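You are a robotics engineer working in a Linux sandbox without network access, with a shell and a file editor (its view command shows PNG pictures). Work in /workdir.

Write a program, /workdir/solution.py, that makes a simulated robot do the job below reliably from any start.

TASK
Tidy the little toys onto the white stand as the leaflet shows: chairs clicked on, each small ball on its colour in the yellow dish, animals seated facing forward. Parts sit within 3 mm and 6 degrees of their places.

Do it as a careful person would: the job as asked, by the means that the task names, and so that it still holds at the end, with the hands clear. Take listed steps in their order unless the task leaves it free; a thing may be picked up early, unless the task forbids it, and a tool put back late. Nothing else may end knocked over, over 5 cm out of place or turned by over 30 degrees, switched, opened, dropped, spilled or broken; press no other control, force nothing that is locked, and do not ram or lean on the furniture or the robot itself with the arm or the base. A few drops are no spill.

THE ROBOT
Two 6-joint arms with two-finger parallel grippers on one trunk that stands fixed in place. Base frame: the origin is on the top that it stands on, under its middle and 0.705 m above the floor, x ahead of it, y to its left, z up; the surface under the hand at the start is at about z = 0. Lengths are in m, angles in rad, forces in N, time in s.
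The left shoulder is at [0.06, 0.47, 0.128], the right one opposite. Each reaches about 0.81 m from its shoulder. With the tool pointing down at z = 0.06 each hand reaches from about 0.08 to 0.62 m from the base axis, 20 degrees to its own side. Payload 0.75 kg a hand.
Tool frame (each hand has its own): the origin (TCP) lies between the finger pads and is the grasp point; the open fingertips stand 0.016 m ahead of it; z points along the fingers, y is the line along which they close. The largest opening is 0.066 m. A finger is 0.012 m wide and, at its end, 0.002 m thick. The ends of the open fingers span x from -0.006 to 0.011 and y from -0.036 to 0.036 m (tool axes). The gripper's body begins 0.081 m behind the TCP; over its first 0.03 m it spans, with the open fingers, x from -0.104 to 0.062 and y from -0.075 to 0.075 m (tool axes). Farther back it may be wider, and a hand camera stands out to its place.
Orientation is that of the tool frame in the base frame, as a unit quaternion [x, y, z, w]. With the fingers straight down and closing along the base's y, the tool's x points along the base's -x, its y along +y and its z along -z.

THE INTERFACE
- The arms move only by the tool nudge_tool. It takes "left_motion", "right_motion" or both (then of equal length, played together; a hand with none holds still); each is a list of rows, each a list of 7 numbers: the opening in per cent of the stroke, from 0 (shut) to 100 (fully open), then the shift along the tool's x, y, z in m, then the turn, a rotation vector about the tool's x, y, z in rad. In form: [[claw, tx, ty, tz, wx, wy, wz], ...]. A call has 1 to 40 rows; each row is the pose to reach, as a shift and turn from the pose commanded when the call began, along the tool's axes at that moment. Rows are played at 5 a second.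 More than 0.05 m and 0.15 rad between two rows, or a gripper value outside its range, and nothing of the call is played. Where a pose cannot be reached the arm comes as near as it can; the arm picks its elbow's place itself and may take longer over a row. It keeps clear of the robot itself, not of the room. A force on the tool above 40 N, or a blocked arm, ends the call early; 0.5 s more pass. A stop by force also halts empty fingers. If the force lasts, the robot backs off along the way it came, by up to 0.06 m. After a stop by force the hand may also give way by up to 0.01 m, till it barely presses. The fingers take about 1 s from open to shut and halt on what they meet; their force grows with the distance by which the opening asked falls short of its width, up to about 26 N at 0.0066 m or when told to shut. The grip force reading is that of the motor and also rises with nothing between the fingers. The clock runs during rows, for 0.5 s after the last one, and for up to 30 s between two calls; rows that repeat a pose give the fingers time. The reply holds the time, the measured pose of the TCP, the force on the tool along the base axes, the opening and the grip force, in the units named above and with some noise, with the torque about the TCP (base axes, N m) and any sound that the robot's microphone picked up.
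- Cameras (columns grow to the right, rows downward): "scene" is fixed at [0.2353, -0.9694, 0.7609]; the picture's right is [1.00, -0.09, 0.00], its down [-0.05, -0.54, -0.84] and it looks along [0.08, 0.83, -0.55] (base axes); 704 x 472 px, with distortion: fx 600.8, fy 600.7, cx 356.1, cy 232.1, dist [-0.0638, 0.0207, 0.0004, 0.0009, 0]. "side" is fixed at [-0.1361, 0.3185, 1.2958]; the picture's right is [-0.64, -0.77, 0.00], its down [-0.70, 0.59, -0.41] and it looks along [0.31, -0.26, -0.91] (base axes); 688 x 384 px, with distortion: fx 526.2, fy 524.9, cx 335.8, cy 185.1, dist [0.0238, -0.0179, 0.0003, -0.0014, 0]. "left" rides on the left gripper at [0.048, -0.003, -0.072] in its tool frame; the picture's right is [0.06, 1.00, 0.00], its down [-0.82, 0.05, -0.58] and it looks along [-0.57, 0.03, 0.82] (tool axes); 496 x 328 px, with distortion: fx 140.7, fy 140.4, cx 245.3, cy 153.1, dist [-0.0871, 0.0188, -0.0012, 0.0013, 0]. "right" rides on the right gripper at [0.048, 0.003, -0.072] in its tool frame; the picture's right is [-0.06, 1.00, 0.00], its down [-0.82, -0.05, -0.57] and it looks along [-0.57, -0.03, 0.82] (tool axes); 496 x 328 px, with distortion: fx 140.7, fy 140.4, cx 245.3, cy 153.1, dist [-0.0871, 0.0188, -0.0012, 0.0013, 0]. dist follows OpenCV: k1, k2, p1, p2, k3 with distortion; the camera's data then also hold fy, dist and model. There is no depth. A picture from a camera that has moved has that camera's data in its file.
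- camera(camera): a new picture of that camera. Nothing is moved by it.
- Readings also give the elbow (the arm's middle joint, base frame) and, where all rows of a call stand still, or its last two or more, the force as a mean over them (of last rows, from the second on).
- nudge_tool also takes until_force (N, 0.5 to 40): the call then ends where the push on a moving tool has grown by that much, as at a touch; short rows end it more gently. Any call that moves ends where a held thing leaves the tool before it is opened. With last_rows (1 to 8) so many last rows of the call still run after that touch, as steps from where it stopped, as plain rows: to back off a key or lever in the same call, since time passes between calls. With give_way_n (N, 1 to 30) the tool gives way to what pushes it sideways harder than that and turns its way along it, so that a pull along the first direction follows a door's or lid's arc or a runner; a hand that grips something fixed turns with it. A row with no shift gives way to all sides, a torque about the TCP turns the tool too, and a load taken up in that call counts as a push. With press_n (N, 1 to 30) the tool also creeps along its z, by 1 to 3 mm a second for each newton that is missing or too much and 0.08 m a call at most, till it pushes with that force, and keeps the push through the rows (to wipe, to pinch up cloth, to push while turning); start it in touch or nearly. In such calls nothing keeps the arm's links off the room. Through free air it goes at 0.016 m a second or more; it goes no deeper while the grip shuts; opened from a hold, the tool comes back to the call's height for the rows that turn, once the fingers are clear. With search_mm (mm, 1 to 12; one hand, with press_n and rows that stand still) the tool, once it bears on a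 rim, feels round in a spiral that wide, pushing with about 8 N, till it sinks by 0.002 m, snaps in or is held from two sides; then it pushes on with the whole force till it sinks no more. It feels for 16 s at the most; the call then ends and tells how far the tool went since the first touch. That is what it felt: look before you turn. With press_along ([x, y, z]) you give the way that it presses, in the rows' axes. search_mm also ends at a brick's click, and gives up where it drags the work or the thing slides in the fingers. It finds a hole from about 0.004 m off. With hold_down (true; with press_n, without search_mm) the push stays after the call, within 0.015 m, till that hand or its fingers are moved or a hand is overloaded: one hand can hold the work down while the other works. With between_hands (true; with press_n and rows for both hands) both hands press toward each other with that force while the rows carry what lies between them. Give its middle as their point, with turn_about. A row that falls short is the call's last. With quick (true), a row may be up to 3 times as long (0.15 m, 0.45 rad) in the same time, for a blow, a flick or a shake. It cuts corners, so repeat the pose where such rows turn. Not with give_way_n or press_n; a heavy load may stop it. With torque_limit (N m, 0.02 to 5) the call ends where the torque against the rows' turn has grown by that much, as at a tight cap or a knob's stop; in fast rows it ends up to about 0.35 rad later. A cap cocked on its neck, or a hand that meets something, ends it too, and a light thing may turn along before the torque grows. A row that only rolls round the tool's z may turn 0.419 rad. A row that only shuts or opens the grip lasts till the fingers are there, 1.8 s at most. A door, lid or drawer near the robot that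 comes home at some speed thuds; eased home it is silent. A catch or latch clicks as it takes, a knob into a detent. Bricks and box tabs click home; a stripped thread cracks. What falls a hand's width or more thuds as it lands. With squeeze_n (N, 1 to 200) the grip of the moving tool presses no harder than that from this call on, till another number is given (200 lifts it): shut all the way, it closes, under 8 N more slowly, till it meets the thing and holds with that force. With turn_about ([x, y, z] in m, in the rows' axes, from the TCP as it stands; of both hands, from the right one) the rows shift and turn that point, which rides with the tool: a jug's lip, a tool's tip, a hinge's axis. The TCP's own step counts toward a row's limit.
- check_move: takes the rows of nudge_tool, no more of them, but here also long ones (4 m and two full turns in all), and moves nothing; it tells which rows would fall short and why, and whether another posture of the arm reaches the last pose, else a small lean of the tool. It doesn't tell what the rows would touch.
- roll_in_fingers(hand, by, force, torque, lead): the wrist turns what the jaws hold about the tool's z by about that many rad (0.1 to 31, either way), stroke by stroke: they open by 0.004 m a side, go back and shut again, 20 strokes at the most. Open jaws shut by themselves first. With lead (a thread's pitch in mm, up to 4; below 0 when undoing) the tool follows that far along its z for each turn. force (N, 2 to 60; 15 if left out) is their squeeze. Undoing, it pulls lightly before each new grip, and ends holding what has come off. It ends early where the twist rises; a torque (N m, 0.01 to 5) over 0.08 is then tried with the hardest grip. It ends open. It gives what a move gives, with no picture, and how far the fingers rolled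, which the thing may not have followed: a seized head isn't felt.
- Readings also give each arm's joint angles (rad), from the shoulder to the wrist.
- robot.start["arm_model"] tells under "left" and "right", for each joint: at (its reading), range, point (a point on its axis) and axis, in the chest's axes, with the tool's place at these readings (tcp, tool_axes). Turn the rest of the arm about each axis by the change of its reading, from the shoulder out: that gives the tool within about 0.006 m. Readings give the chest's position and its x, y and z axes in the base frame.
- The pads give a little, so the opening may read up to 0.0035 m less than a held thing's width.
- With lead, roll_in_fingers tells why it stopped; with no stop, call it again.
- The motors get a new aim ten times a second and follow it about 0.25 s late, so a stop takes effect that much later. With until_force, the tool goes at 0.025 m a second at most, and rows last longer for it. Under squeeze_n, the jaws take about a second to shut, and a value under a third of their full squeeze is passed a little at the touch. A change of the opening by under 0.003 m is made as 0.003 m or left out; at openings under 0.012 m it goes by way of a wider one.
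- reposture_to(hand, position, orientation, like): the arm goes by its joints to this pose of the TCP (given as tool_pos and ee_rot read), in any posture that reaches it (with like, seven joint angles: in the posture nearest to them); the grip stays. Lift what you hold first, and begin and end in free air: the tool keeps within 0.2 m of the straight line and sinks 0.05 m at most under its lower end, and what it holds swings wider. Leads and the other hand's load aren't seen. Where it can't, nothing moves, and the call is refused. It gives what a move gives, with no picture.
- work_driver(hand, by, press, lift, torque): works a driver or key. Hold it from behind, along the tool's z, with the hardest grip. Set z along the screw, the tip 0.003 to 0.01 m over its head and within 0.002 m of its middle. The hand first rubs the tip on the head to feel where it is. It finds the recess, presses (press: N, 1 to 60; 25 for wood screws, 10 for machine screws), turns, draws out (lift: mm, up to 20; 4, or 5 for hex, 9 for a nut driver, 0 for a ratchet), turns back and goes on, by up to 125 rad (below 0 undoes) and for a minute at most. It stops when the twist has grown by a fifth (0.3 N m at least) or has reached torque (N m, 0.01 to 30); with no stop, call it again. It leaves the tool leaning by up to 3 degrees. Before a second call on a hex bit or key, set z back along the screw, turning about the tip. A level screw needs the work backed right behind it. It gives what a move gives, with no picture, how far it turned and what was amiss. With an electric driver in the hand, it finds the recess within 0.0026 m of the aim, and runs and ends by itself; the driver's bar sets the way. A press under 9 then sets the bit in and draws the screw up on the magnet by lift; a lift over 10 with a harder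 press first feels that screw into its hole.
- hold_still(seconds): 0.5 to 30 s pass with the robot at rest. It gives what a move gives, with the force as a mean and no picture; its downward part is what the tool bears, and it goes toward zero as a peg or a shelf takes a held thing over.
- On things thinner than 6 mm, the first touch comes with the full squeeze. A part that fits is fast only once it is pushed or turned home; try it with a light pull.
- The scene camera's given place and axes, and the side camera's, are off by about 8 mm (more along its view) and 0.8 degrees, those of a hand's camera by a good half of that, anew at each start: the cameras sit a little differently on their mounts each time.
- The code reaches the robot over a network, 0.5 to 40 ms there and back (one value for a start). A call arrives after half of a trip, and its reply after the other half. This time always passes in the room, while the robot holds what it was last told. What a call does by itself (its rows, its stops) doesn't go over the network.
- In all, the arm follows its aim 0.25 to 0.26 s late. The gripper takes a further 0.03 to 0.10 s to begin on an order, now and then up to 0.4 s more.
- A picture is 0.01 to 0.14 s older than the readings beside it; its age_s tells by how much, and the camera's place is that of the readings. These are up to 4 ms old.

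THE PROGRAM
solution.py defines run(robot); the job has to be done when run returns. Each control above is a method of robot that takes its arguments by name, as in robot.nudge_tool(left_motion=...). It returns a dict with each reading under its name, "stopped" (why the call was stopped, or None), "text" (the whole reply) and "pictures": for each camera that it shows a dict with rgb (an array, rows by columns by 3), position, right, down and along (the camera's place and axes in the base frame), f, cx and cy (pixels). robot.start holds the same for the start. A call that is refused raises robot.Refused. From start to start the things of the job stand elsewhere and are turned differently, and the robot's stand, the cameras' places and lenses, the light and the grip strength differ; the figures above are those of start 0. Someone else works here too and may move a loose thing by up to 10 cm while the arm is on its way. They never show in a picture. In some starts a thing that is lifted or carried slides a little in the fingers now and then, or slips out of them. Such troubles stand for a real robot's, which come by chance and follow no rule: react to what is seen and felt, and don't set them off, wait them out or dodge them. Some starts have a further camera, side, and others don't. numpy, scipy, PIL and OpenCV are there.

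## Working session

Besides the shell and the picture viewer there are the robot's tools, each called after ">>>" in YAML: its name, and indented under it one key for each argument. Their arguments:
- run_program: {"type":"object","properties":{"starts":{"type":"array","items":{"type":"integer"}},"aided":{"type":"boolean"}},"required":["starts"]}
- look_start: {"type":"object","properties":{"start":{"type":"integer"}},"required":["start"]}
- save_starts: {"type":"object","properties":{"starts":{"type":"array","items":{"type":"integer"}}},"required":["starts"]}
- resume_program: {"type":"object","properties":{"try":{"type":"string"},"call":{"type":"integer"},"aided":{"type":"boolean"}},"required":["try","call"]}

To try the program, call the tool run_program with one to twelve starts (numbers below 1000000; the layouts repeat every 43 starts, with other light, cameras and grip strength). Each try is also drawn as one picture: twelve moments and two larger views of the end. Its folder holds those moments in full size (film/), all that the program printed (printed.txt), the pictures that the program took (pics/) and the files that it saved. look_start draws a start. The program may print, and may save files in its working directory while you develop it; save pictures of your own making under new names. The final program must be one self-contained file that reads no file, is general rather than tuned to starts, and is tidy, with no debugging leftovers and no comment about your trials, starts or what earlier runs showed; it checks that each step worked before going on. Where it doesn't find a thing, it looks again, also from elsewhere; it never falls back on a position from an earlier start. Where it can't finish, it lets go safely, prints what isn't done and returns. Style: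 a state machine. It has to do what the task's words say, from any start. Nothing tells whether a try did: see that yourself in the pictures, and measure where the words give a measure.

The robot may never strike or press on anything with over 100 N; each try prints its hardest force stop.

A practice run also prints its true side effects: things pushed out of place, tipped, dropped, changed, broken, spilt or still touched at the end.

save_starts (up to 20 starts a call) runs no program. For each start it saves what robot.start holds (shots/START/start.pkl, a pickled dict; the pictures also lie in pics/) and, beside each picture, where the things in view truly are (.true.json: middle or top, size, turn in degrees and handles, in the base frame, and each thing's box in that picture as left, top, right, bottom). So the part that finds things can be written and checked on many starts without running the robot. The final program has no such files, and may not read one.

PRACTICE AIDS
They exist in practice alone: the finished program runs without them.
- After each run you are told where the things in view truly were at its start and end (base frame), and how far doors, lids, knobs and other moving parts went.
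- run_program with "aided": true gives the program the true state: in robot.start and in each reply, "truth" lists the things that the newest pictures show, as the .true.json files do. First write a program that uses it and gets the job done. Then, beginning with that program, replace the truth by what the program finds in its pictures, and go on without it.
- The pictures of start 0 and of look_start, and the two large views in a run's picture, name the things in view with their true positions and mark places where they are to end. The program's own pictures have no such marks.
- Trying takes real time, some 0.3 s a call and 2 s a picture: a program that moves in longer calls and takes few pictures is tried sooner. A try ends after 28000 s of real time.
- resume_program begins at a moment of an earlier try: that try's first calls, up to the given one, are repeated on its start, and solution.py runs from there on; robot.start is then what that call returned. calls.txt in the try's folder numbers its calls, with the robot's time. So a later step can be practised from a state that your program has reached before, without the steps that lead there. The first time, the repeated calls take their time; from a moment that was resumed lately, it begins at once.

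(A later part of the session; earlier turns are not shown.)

View /workdir/v/a.png

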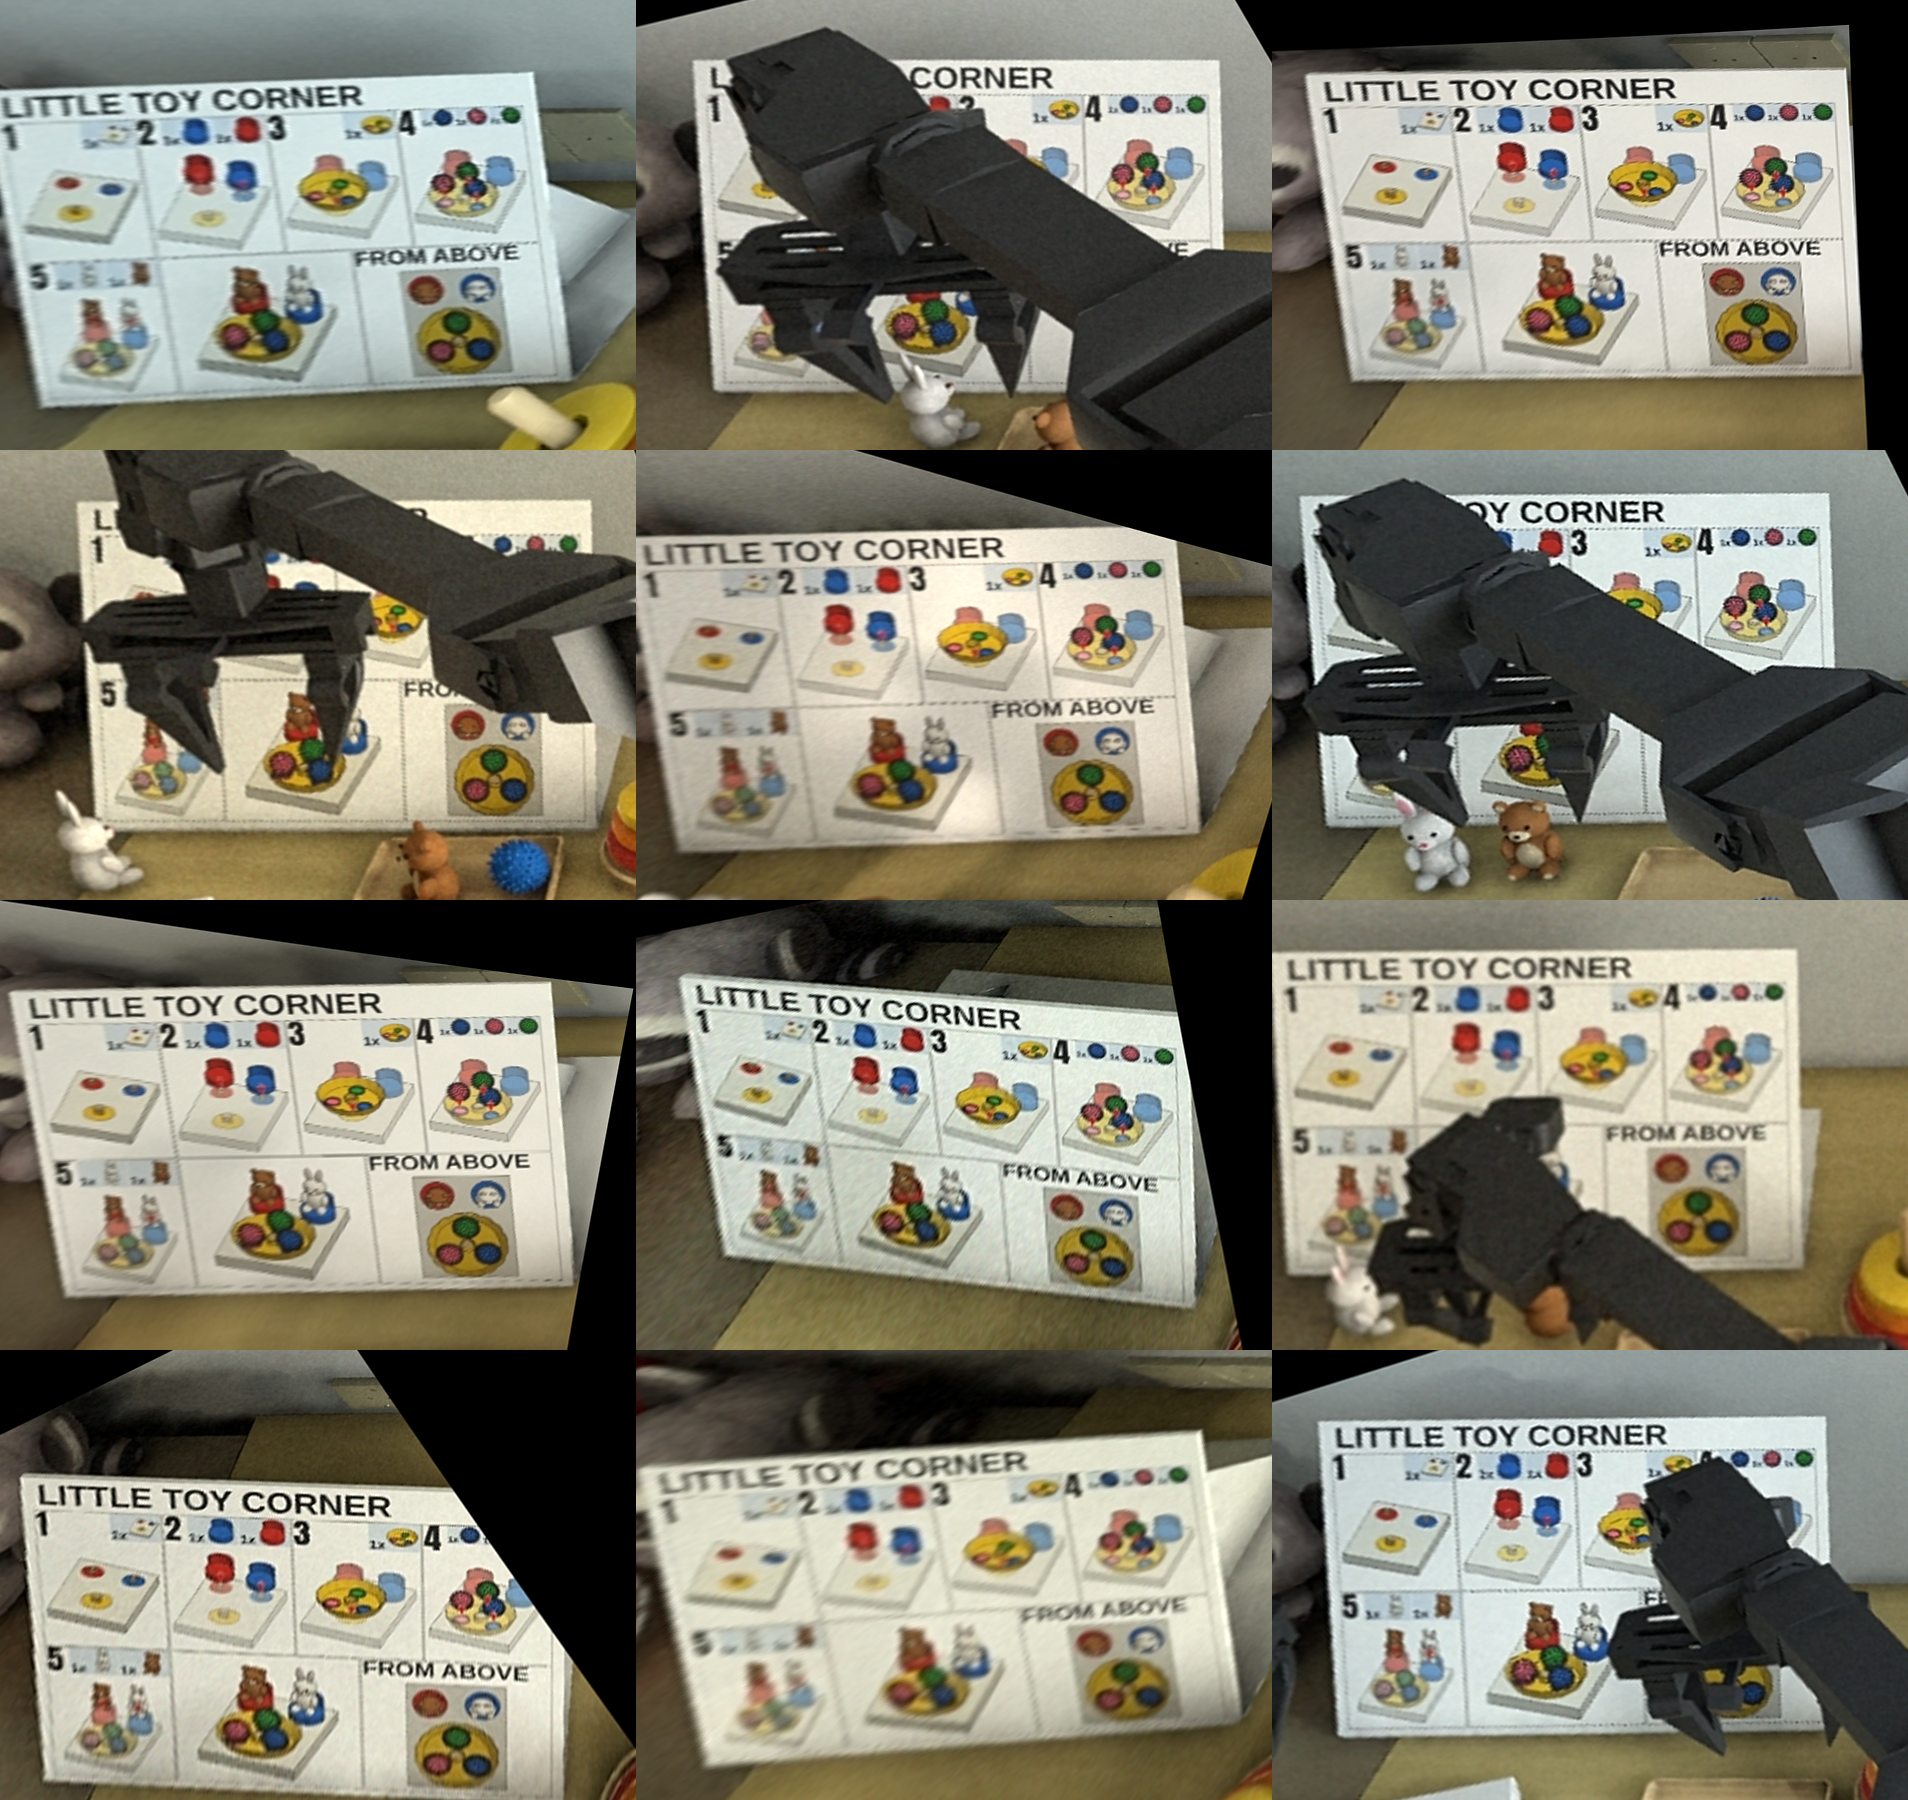

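```bash
mkdir -p /workdir/dev && cd /workdir && cat > dev/base.py <<'E'
import pickle, time, os
import numpy as np
from scipy.spatial.transform import Rotation as Rot
np.set_printoptions(precision=4, suppress=True, linewidth=170)

def down(yaw=0.0, lean=(0, 0, 0)):
    """Tool pointing down; yaw 0 = closing along base y with tool x along base -x."""
    return Rot.from_rotvec(lean).as_matrix() @ Rot.from_euler('z', yaw).as_matrix() @ np.diag([-1.0, 1, -1])

LOG = []
class Arm:
    def __init__(s, robot, side):
        s.robot, s.side = robot, side
        s.take(robot.start)
        s.cp, s.cR, s.grip = s.p.copy(), down(0), 100
    def take(s, r):
        s.r = r
        s.p = np.array(r[s.side + '_tool_pos']); s.R = Rot.from_quat(r[s.side + '_ee_rot']).as_matrix()
        s.q = np.array(r[s.side + '_joint angles']); s.f = np.array(r[s.side + '_ft_force']); s.gap = r[s.side + '_finger_gap']
    def rows(s, p, R, grip, step=0.03, turn=0.14, hold=0):
        d = s.cR.T @ (np.asarray(p) - s.cp); w = Rot.from_matrix(s.cR.T @ R).as_rotvec()
        n = int(max(1, np.ceil(np.linalg.norm(d) / step), np.ceil(np.linalg.norm(w) / turn)))
        rows = [[grip, *(d * k / n), *(w * k / n)] for k in range(1, n + 1)]
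        return [[float(v) for v in r] for r in rows + rows[-1:] * hold]
    def move(s, p=None, R=None, grip=None, step=0.03, hold=0, quiet=False, **kw):
        p = s.cp if p is None else np.array(p, float); R = s.cR if R is None else R
        s.grip = s.grip if grip is None else grip
        r = s.robot.nudge_tool(**{s.side + '_motion': s.rows(p, R, s.grip, step, hold=hold)}, **kw)
        s.cp, s.cR = p.copy(), R
        s.take(r); s.log(r, 'move', quiet)
        return r
    def log(s, r, what, quiet=False):
        LOG.append(dict(what=what, side=s.side, cp=s.cp.copy(), cR=s.cR.copy(), r=r))
        if not quiet:
            print(len(LOG) - 1, what, s.side, 't%.1f' % r['clock'], 'cmd', s.cp * 1000, 'err', (s.p - s.cp) * 1000, 'rot', np.degrees(Rot.from_matrix(s.R @ s.cR.T).as_rotvec()).round(2), 'f', s.f, 'gap', s.gap, r['stopped'], list(r.get('pictures', {})))
    def look(s, cam=None):
        r = s.robot.camera(camera=cam or s.side)
        LOG.append(dict(what='look', side=s.side, cp=s.cp.copy(), cR=s.cR.copy(), r=r, last=s.r))
        return r
def save():
    pickle.dump(LOG, open('log.pkl', 'wb'))
def truth(r):
    t = r['truth']
    return {x['name']: x for x in (t['things'] if isinstance(t, dict) else t)}
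E
cat > dev/e1.py <<'E'
def run(robot):
    print(os.getcwd(), os.listdir('.'), os.path.exists('/workdir/dev/base.py'), os.cpu_count())
    print(type(robot.start['truth']), [a for a in dir(robot) if not a.startswith('_')])
    T = truth(robot.start)
    L, R = Arm(robot, 'left'), Arm(robot, 'right')
    try:
        r = R.move([0.28, -0.3, 0.22]); print(r['text']); print(r.keys())
        st = np.array(T['white toy stand']['centre'])
        L.move([0.33, 0.04, 0.16]); r = L.look(); print(r['text']); print(r.keys())
        L.move([0.30, 0.04, 0.10], hold=2); L.look()
        for ax in range(3):
            for d in [1] * 8 + [-1] * 10 + [1] * 2:
                p = L.cp.copy(); p[ax] += d * 0.001
                L.move(p)
        L.move([0.27, 0.04, 0.075], hold=2); L.look()
        L.move([0.35, 0.05, 0.075], hold=2); L.look()
        L.move([0.30, 0.1, 0.13], hold=2); L.look()
        L.move([0.26, 0.21, 0.10], hold=2); L.look()
        L.move([0.26, 0.343, 0.10], hold=2); L.look()
        L.move([0.26, 0.343, 0.06], hold=2); L.look()
        L.move([0.26, 0.343, 0.06], grip=0, hold=2); L.look()
        L.move([0.26, 0.343, 0.06], grip=50, hold=2); L.look()
        L.move([0.26, 0.343, 0.16], grip=100, hold=2); L.look()
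        R.move([0.35, -0.17, 0.15], hold=2); R.look()
        R.move([0.34, -0.17, 0.09], hold=2); R.look()
    finally:
        save()
E
cat dev/base.py dev/e1.py > solution.py
```

```text
(no output)
```

>>> run_program:
  starts: [0]
  aided: true

```text
start 0: the program ran to its end; ended at 66 s after 87 calls; force stops 0; side effects: none; picture: runs/005_start0/film.png
truly, at the start (base frame, m): white toy stand middle [0.303, 0.039, 0.022], turned -79.0 degrees; little yellow dish middle [0.257, 0.343, 0.017], turned -68.0 degrees; small pink spiky ball middle [0.256, -0.121, 0.029], turned 145.0 degrees; small blue spiky ball middle [0.219, -0.224, 0.029], turned -90.0 degrees; small green spiky ball middle [0.35, -0.142, 0.03], turned -90.0 degrees; little brown bear middle [0.405, -0.203, 0.042], turned -75.0 degrees; little white rabbit middle [0.42, -0.131, 0.052], turned 66.0 degrees; little red chair middle [0.294, 0.211, 0.028], turned -81.0 degrees; little blue chair middle [0.206, 0.216, 0.028], turned -113.0 degrees; tray of little toys middle [0.35, -0.172, 0.007], turned -90.0 degrees; green stacking ring middle [0.365, -0.315, 0.009], turned -90.0 degrees; yellow stacking ring middle [0.5, -0.325, 0.061], turned -90.0 degrees; orange stacking ring middle [0.5, -0.325, 0.043], turned -90.0 degrees; blue stacking ring middle [0.285, -0.37, 0.009], turned -90.0 degrees; red stacking ring middle [0.5, -0.325, 0.025], turned -90.0 degrees; ring stacker middle [0.5, -0.325, 0.072], turned -90.0 degrees
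truly, at the end (base frame, m): white toy stand middle [0.303, 0.039, 0.022], turned -79.0 degrees; little yellow dish middle [0.257, 0.343, 0.017], turned -68.0 degrees; small pink spiky ball middle [0.256, -0.121, 0.029], turned 145.0 degrees; small blue spiky ball middle [0.219, -0.224, 0.029], turned -90.0 degrees; small green spiky ball middle [0.35, -0.142, 0.03], turned -90.0 degrees; little brown bear middle [0.405, -0.203, 0.042], turned -75.0 degrees; little white rabbit middle [0.42, -0.131, 0.052], turned 66.0 degrees; little red chair middle [0.289, 0.241, 0.028], turned -82.0 degrees; little blue chair middle [0.206, 0.216, 0.028], turned -113.0 degrees; tray of little toys middle [0.35, -0.172, 0.007], turned -90.0 degrees; tray of little chairs middle [0.255, 0.293, 0.007], turned -93.0 degrees; green stacking ring middle [0.365, -0.315, 0.009], turned -90.0 degrees; yellow stacking ring middle [0.5, -0.325, 0.061], turned -90.0 degrees; blue stacking ring middle [0.285, -0.37, 0.009], turned -90.0 degrees; orange stacking ring middle [0.5, -0.325, 0.043], turned -90.0 degrees; red stacking ring middle [0.5, -0.325, 0.025], turned -90.0 degrees
err [-1.7  2.6 -2.6] rot [1.15 0.57 0.  ] f [-2.4  4.1 -1.4] gap 0.0661 None []
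56 move left t42.1 cmd [300.  40. 104.] err [-1.5  2.1 -1.5] rot [ 1.03  0.46 -0.11] f [ 1.5 -0.7 -0.8] gap 0.0661 None []
57 move left t42.8 cmd [300.  40. 103.] err [-1.1  0.9 -0.6] rot [0.69 0.34 0.  ] f [ 4.6 -5.5  2.5] gap 0.0661 None []
58 move left t43.5 cmd [300.  40. 102.] err [-1.   0.6 -0.1] rot [0.57 0.23 0.  ] f [ 3.8 -6.   2.4] gap 0.0661 None []
59 move left t44.2 cmd [300.  40. 101.] err [-0.7  0.4  0.7] rot [0.57 0.23 0.  ] f [ 2.  -4.7  2.6] gap 0.0661 None []
60 move left t45.0 cmd [300.  40. 100.] err [-0.6  0.1  1.3] rot [0.46 0.23 0.  ] f [ 2.9 -5.1  2.2] gap 0.0661 None []
61 move left t45.7 cmd [300.  40.  99.] err [-0.9  0.7  0.8] rot [0.46 0.23 0.  ] f [ 2.9 -5.2  2.3] gap 0.0661 None []
62 move left t46.4 cmd [300.  40.  98.] err [-0.9  0.5  1.6] rot [0.46 0.23 0.  ] f [ 3.1 -4.6  2.9] gap 0.0661 None []
63 move left t47.1 cmd [300.  40.  99.] err [-1.   1.  -0.4] rot [0.57 0.23 0.  ] f [ 3.6 -5.6  2.3] gap 0.0661 None []
64 move left t47.8 cmd [300.  40. 100.] err [-1.1  1.1 -1.5] rot [0.57 0.23 0.  ] f [ 1.8 -4.   1.3] gap 0.0661 None []
65 move left t49.1 cmd [270.  40.  75.] err [  1.1   4.1 -11.9] rot [1.95 0.92 0.  ] f [  6.2 -11.5  -0.5] gap 0.0661 None []
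67 move left t50.7 cmd [350.  50.  75.] err [-3.4  2.1  2.3] rot [0.23 0.   0.  ] f [-7.8  9.5 -1. ] gap 0.0661 None []
69 move left t52.2 cmd [300. 100. 130.] err [ 0.5  1.5 -9.9] rot [1.26 0.69 0.  ] f [ 6.6 -9.6 -0.1] gap 0.0661 None []
71 move left t54.1 cmd [260. 210. 100.] err [-1.3  1.2 -3.8] rot [ 1.15  0.8  -0.11] f [ 4.6 -7.9 -0.2] gap 0.0661 None []
73 move left t56.0 cmd [260. 343. 100.] err [ 0.8 -0.8  1.8] rot [ 0.11  0.34 -0.11] f [ 5.8 -4.2 -0.3] gap 0.0661 None []
75 move left t57.4 cmd [260. 343.  60.] err [0.4 0.6 9.3] rot [-0.34 -0.46 -0.11] f [ 0.1 -1.5  5.2] gap 0.0661 None []
77 move left t59.3 cmd [260. 343.  60.] err [0.1 0.9 8.3] rot [-0.34 -0.34 -0.11] f [-1.8  1.1  2.4] gap 0.0 None []
79 move left t60.8 cmd [260. 343.  60.] err [0.  1.  8.1] rot [-0.34 -0.23 -0.11] f [-1.6  1.6  1.2] gap 0.0329 None []
81 move left t62.5 cmd [260. 343. 160.] err [-2.5  1.4 -2.5] rot [0.8  1.49 0.  ] f [ 0.5 -1.2 -5.7] gap 0.0661 None []
83 move right t64.7 cmd [ 350. -170.  150.] err [-1.4 -4.2  3.6] rot [-0.34  0.69  0.11] f [-4.6 -6.4 -1.5] gap 0.0661 None []
85 move right t66.2 cmd [ 340. -170.   90.] err [ 0.5 -0.3  7.3] rot [0.23 0.11 0.11] f [1.8 0.3 3.6] gap 0.0661 None []
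```

```bash
cd /workdir && ls runs/005_start0 runs/005_start0/pics | head -60; cut -c1-260 runs/005_start0/printed.txt | head -105; head -5 runs/005_start0/calls.txt | cut -c1-300
```

```text
runs/005_start0:
calls.txt
film
film.png
log.pkl
pics
printed.txt
solution.py

runs/005_start0/pics:
000_left.json
000_left.png
000_right.json
000_right.png
000_scene.json
000_scene.png
000_side.json
000_side.png
003_left.json
003_left.png
005_left.json
005_left.png
076_left.json
076_left.png
078_left.json
078_left.png
081_left.json
081_left.png
083_left.json
083_left.png
085_left.json
085_left.png
088_left.json
088_left.png
090_left.json
090_left.png
092_left.json
092_left.png
095_left.json
095_left.png
097_right.json
097_right.png
099_right.json
099_right.png
/workdir/runs/005_start0 ['.link', 'solution.py', 'printed.txt', 'pics'] True 2
<class 'list'> ['Refused', 'start']
0 move right t1.8 cmd [ 280. -300.  220.] err [0.8 2.4 0.6] rot [-0.69  1.15  0.11] f [6.  4.4 2.9] gap 0.0661 None []
clock: 1.8
left_tool_pos: [0.3354, 0.1147, 0.2654]
left_ee_rot: [0.0, 1.0, 0.005, -0.005]
left_ft_force: [3.1, -2.9, 2.2]
left_moment: [0.15, 0.1, 0.02]
left_finger_gap: 0.0661
left_grip_force: 0.1
left_joint angles: [0.911, 0.365, 0.0, 0.944, 0.0, 1.847, 0.909]
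left_elbow: [0.1599, 0.342, 0.387]
right_tool_pos: [0.2808, -0.2976, 0.2206]
right_ee_rot: [-0.001, 1.0, -0.006, -0.01]
right_ft_force: [6.0, 4.4, 2.9]
right_moment: [-0.14, 0.12, 0.01]
right_finger_gap: 0.0661
right_grip_force: 0.1
right_joint angles: [0.661, -0.246, 0.0, 1.861, 0.003, 1.55, 0.658]
right_elbow: [0.0481, -0.4789, 0.4341]
right joints allow a turn about the tool's z of: [2.269, -3.665]
chest position: [-0.0001, -0.0001, 0.1279]
chest axes: [[1.0, 0.0, 0.0], [0.0, 1.0, 0.0], [0.0, 0.0, 1.0]]
dict_keys(['stopped', 'text', 'clock', 'left_tool_pos', 'left_ee_rot', 'left_ft_force', 'left_moment', 'left_finger_gap', 'left_grip_force', 'left_joint angles', 'left_elbow', 'right_tool_pos', 'right_ee_rot', 'right_ft_force', 'right_moment', 'right_finger_ga
1 move left t3.3 cmd [330.  40. 160.] err [-1.7  3.3  1.9] rot [0.46 0.34 0.  ] f [-7.2  9.9 -3. ] gap 0.0661 None []
taken
dict_keys(['stopped', 'text', 'taken', 'truth', 'pictures'])
3 move left t4.8 cmd [300.  40. 100.] err [  1.2   3.5 -14.6] rot [1.83 1.15 0.  ] f [  7.8 -12.    0.8] gap 0.0661 None []
5 move left t5.5 cmd [301.  40. 100.] err [  0.2   3.5 -14.5] rot [1.83 1.15 0.  ] f [ 2.7 -6.1 -2. ] gap 0.0661 None []
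6 move left t6.2 cmd [302.  40. 100.] err [ -0.8   3.4 -14.3] rot [1.83 1.15 0.  ] f [ 3.1 -7.2 -1.6] gap 0.0661 None []
7 move left t6.9 cmd [303.  40. 100.] err [ -1.8   3.4 -14.2] rot [1.83 1.03 0.  ] f [ 0.2 -1.7 -4. ] gap 0.0661 None []
8 move left t7.7 cmd [304.  40. 100.] err [ -2.8   3.3 -13.9] rot [1.83 1.03 0.  ] f [ 2.1 -1.8 -4.1] gap 0.0661 None []
9 move left t8.4 cmd [305.  40. 100.] err [ -3.7   3.1 -13.4] rot [1.83 1.03 0.  ] f [-1.8  2.1 -4.7] gap 0.0661 None []
10 move left t9.1 cmd [306.  40. 100.] err [ -3.8   2.8 -12.2] rot [1.72 0.92 0.  ] f [-1.8  3.4 -4.7] gap 0.0661 None []
11 move left t9.8 cmd [307.  40. 100.] err [ -3.7   2.2 -10.4] rot [1.49 0.8  0.  ] f [-3.2  4.5 -4.1] gap 0.0661 None []
12 move left t10.5 cmd [308.  40. 100.] err [-3.1  2.7 -9.8] rot [1.38 0.8  0.  ] f [-2.2  4.1 -3.9] gap 0.0661 None []
13 move left t11.2 cmd [307.  40. 100.] err [-2.   2.7 -9.6] rot [1.38 0.8  0.  ] f [ 0.   0.3 -2.8] gap 0.0661 None []
14 move left t11.9 cmd [306.  40. 100.] err [-1.   2.6 -9.4] rot [1.38 0.8  0.  ] f [-0.8 -0.1 -2.7] gap 0.0661 None []
15 move left t12.7 cmd [305.  40. 100.] err [ 0.1  2.4 -9.2] rot [1.38 0.69 0.  ] f [ 1.2 -2.1 -2. ] gap 0.0661 None []
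16 move left t13.4 cmd [304.  40. 100.] err [-0.3  2.1 -9.4] rot [1.38 0.8  0.  ] f [  6.9 -10.2  -0.7] gap 0.0661 None []
17 move left t14.1 cmd [303.  40. 100.] err [ 0.5  2.1 -9.3] rot [1.38 0.8  0.  ] f [  5.9 -10.5   0.3] gap 0.0661 None []
18 move left t14.8 cmd [302.  40. 100.] err [  0.2   2.4 -10.1] rot [1.6 0.8 0. ] f [ 5.8 -9.2  1.3] gap 0.0661 None []
19 move left t15.5 cmd [301.  40. 100.] err [ -0.2   2.2 -10.6] rot [1.6  0.92 0.  ] f [  7.  -12.1   1. ] gap 0.0661 None []
20 move left t16.2 cmd [300.  40. 100.] err [  0.    2.1 -11.4] rot [1.72 0.92 0.  ] f [  7.4 -11.3  -0.4] gap 0.0661 None []
21 move left t17.0 cmd [299.  40. 100.] err [ -0.1   2.1 -11.4] rot [1.72 0.92 0.  ] f [  5.7 -10.4   0. ] gap 0.0661 None []
22 move left t17.7 cmd [298.  40. 100.] err [  0.5   1.1 -11.6] rot [1.6  0.92 0.  ] f [  6.5 -10.5   1.1] gap 0.0661 None []
23 move left t18.4 cmd [299.  40. 100.] err [ -0.6   1.2 -11.6] rot [1.6  0.92 0.  ] f [  6.5 -11.3   0. ] gap 0.0661 None []
24 move left t19.1 cmd [300.  40. 100.] err [ -1.7   1.2 -11.5] rot [1.6  0.92 0.  ] f [ 3.1 -6.9 -0.5] gap 0.0661 None []
25 move left t19.8 cmd [300.  41. 100.] err [ -1.6   0.3 -11.4] rot [1.6 0.8 0. ] f [ 4.9 -7.8 -1.4] gap 0.0661 None []
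26 move left t20.5 cmd [300.  42. 100.] err [ -1.6   0.5 -12. ] rot [1.72 0.92 0.  ] f [  4.9 -11.3   0.9] gap 0.0661 None []
27 move left t21.2 cmd [300.  43. 100.] err [ -2.3   1.3 -13.9] rot [1.95 1.03 0.  ] f [  7.3 -12.7  -0.2] gap 0.0661 None []
28 move left t22.1 cmd [300.  44. 100.] err [ -2.4   0.6 -13.7] rot [1.95 1.03 0.  ] f [  6.3 -11.7   0.4] gap 0.0661 None []
29 move left t22.8 cmd [300.  45. 100.] err [ -2.8   1.3 -12.8] rot [1.95 1.03 0.  ] f [  6.8 -12.9   0. ] gap 0.0661 None []
30 move left t23.5 cmd [300.  46. 100.] err [ -2.6   1.6 -13.2] rot [1.95 1.03 0.  ] f [  6.6 -12.4  -0.4] gap 0.0661 None []
31 move left t24.2 cmd [300.  47. 100.] err [ -2.6   0.8 -13.1] rot [1.95 1.03 0.  ] f [  6.1 -12.    0.4] gap 0.0661 None []
32 move left t24.9 cmd [300.  48. 100.] err [ -2.2   0.9 -12.7] rot [1.95 1.03 0.  ] f [  7.  -12.4   0.1] gap 0.0661 None []
33 move left t25.6 cmd [300.  47. 100.] err [ -2.2   1.9 -12.6] rot [1.95 1.03 0.  ] f [  5.2 -11.4   0.2] gap 0.0661 None []
34 move left t26.4 cmd [300.  46. 100.] err [ -2.2   2.9 -12.5] rot [1.95 1.03 0.  ] f [ 4.4 -6.5 -1. ] gap 0.0661 None []
35 move left t27.1 cmd [300.  45. 100.] err [ -2.2   3.9 -12.3] rot [1.95 1.03 0.  ] f [ 0.8 -3.  -2.9] gap 0.0661 None []
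36 move left t27.8 cmd [300.  44. 100.] err [ -2.1   4.6 -11.6] rot [1.83 0.92 0.  ] f [-2.2  2.4 -3.4] gap 0.0661 None []
37 move left t28.5 cmd [300.  43. 100.] err [-1.6  4.3 -9.3] rot [1.49 0.8  0.  ] f [-1.3  4.3 -3.4] gap 0.0661 None []
38 move left t29.2 cmd [300.  42. 100.] err [-1.2  3.9 -7.8] rot [1.26 0.69 0.  ] f [-1.7  6.1 -3.3] gap 0.0661 None []
39 move left t29.9 cmd [300.  41. 100.] err [-1.2  3.8 -6. ] rot [1.15 0.57 0.  ] f [-2.8  5.9 -3. ] gap 0.0661 None []
40 move left t30.6 cmd [300.  40. 100.] err [-1.7  3.6 -5.1] rot [1.03 0.46 0.  ] f [-3.5  6.5 -2.9] gap 0.0661 None []
41 move left t31.4 cmd [300.  39. 100.] err [-1.5  3.3 -2.8] rot [0.8  0.34 0.  ] f [-3.8  8.  -2.8] gap 0.0661 None []
42 move left t32.1 cmd [300.  38. 100.] err [-0.9  3.3 -0.9] rot [0.57 0.23 0.  ] f [-5.2  8.6 -2.4] gap 0.0661 None []
43 move left t32.8 cmd [300.  39. 100.] err [-0.8  2.  -0.5] rot [0.46 0.23 0.  ] f [-0.8  2.8 -1. ] gap 0.0661 None []
44 move left t33.5 cmd [300.  40. 100.] err [-0.8  1.  -0.6] rot [0.46 0.23 0.  ] f [ 1.  -1.5  1.2] gap 0.0661 None []
45 move left t34.2 cmd [300.  40. 101.] err [-0.8  1.  -1.6] rot [0.46 0.23 0.  ] f [ 0.1 -0.4  0.4] gap 0.0661 None []
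46 move left t35.0 cmd [300.  40. 102.] err [-0.8  1.1 -2.6] rot [0.46 0.23 0.  ] f [ 0.8  0.2 -0.5] gap 0.0661 None []
47 move left t35.7 cmd [300.  40. 103.] err [-1.2  1.7 -3.6] rot [0.69 0.34 0.  ] f [-1.7  2.7 -2.3] gap 0.0661 None []
48 move left t36.4 cmd [300.  40. 104.] err [-1.4  2.2 -4.6] rot [0.92 0.34 0.  ] f [-1.4  3.6 -1.9] gap 0.0661 None []
49 move left t37.1 cmd [300.  40. 105.] err [-1.5  2.4 -5.4] rot [1.03 0.34 0.  ] f [-0.6  2.8 -1.3] gap 0.0661 None []
50 move left t37.8 cmd [300.  40. 106.] err [-1.8  2.6 -5.4] rot [1.15 0.57 0.  ] f [-3.5  5.8 -3.5] gap 0.0661 None []
51 move left t38.5 cmd [300.  40. 107.] err [-1.8  2.5 -6. ] rot [1.15 0.57 0.  ] f [-1.3  3.5 -2.8] gap 0.0661 None []
52 move left t39.2 cmd [300.  40. 108.] err [-1.9  3.  -6.3] rot [1.15 0.57 0.  ] f [-2.8  5.4 -3.4] gap 0.0661 None []
53 move left t40.0 cmd [300.  40. 107.] err [-1.9  2.8 -5. ] rot [1.15 0.57 0.  ] f [-3.   6.3 -3. ] gap 0.0661 None []
54 move left t40.7 cmd [300.  40. 106.] err [-1.8  2.6 -3.8] rot [1.15 0.57 0.  ] f [-2.5  5.3 -2.5] gap 0.0661 None []
55 move left t41.4 cmd [300.  40. 105.] err [-1.7  2.6 -2.6] rot [1.15 0.57 0.  ] f [-2.4  4.1 -1.4] gap 0.0661 None []
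56 move left t42.1 cmd [300.  40. 104.] err [-1.5  2.1 -1.5] rot [ 1.03  0.46 -0.11] f [ 1.5 -0.7 -0.8] gap 0.0661 None []
57 move left t42.8 cmd [300.  40. 103.] err [-1.1  0.9 -0.6] rot [0.69 0.34 0.  ] f [ 4.6 -5.5  2.5] gap 0.0661 None []
58 move left t43.5 cmd [300.  40. 102.] err [-1.   0.6 -0.1] rot [0.57 0.23 0.  ] f [ 3.8 -6.   2.4] gap 0.0661 None []
59 move left t44.2 cmd [300.  40. 101.] err [-0.7  0.4  0.7] rot [0.57 0.23 0.  ] f [ 2.  -4.7  2.6] gap 0.0661 None []
60 move left t45.0 cmd [300.  40. 100.] err [-0.6  0.1  1.3] rot [0.46 0.23 0.  ] f [ 2.9 -5.1  2.2] gap 0.0661 None []
61 move left t45.7 cmd [300.  40.  99.] err [-0.9  0.7  0.8] rot [0.46 0.23 0.  ] f [ 2.9 -5.2  2.3] gap 0.0661 None []
62 move left t46.4 cmd [300.  40.  98.] err [-0.9  0.5  1.6] rot [0.46 0.23 0.  ] f [ 3.1 -4.6  2.9] gap 0.0661 None []
63 move left t47.1 cmd [300.  40.  99.] err [-1.   1.  -0.4] rot [0.57 0.23 0.  ] f [ 3.6 -5.6  2.3] gap 0.0661 None []
64 move left t47.8 cmd [300.  40. 100.] err [-1.1  1.1 -1.5] rot [0.57 0.23 0.  ] f [ 1.8 -4.   1.3] gap 0.0661 None []
65 move left t49.1 cmd [270.  40.  75.] err [  1.1   4.1 -11.9] rot [1.95 0.92 0.  ] f [  6.2 -11.5  -0.5] gap 0.0661 None []
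67 move left t50.7 cmd [350.  50.  75.] err [-3.4  2.1  2.3] rot [0.23 0.   0.  ] f [-7.8  9.5 -1. ] gap 0.0661 None []
69 move left t52.2 cmd [300. 100. 130.] err [ 0.5  1.5 -9.9] rot [1.26 0.69 0.  ] f [ 6.6 -9.6 -0.1] gap 0.0661 None []
71 move left t54.1 cmd [260. 210. 100.] err [-1.3  1.2 -3.8] rot [ 1.15  0.8  -0.11] f [ 4.6 -7.9 -0.2] gap 0.0661 None []
73 move left t56.0 cmd [260. 343. 100.] err [ 0.8 -0.8  1.8] rot [ 0.11  0.34 -0.11] f [ 5.8 -4.2 -0.3] gap 0.0661 None []
75 move left t57.4 cmd [260. 343.  60.] err [0.4 0.6 9.3] rot [-0.34 -0.46 -0.11] f [ 0.1 -1.5  5.2] gap 0.0661 None []
77 move left t59.3 cmd [260. 343.  60.] err [0.1 0.9 8.3] rot [-0.34 -0.34 -0.11] f [-1.8  1.1  2.4] gap 0.0 None []
79 move left t60.8 cmd [260. 343.  60.] err [0.  1.  8.1] rot [-0.34 -0.23 -0.11] f [-1.6  1.6  1.2] gap 0.0329 None []
81 move left t62.5 cmd [260. 343. 160.] err [-2.5  1.4 -2.5] rot [0.8  1.49 0.  ] f [ 0.5 -1.2 -5.7] gap 0.0661 None []
83 move right t64.7 cmd [ 350. -170.  150.] err [-1.4 -4.2  3.6] rot [-0.34  0.69  0.11] f [-4.6 -6.4 -1.5] gap 0.0661 None []
85 move right t66.2 cmd [ 340. -170.   90.] err [ 0.5 -0.3  7.3] rot [0.23 0.11 0.11] f [1.8 0.3 3.6] gap 0.0661 None []
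1 1.8 s nudge_tool
2 3.3 s nudge_tool
3 3.3 s camera
4 4.8 s nudge_tool
5 4.8 s camera
```

```bash
cd /workdir && cat > mont.py <<'E'
import sys,cv2,numpy as np
# mont.py out scale cols crop(x0,y0,x1,y1|-) files...
a=sys.argv; s=float(a[2]); cols=int(a[3]); crop=None if a[4]=='-' else list(map(int,a[4].split(',')))
T=[]
for f in a[5:]:
    im=cv2.imread(f)
    if crop: im=im[crop[1]:crop[3],crop[0]:crop[2]]
    im=cv2.resize(im,None,fx=s,fy=s,interpolation=cv2.INTER_CUBIC)
    im=np.clip(im*min(2.5,235/np.percentile(im,99)),0,255).astype('uint8')
    cv2.putText(im,f.split('/')[-1][:-4],(4,14),0,0.5,(0,255,255),1)
    T.append(im)
H=max(t.shape[0] for t in T);W=max(t.shape[1] for t in T)
T=[cv2.copyMakeBorder(t,0,H-t.shape[0],0,W-t.shape[1],0) for t in T]
while len(T)%cols: T.append(np.zeros_like(T[0]))
cv2.imwrite(a[1],np.vstack([np.hstack(T[i:i+cols]) for i in range(0,len(T),cols)]))
E
P=runs/005_start0/pics; python3 mont.py v/a.png 2 2 - $P/{005,076,078,083}_left.png;  python3 mont.py v/b.png 2 2 - $P/{085,088,090}_left.png $P/099_right.png
```

```text
(no output)
```

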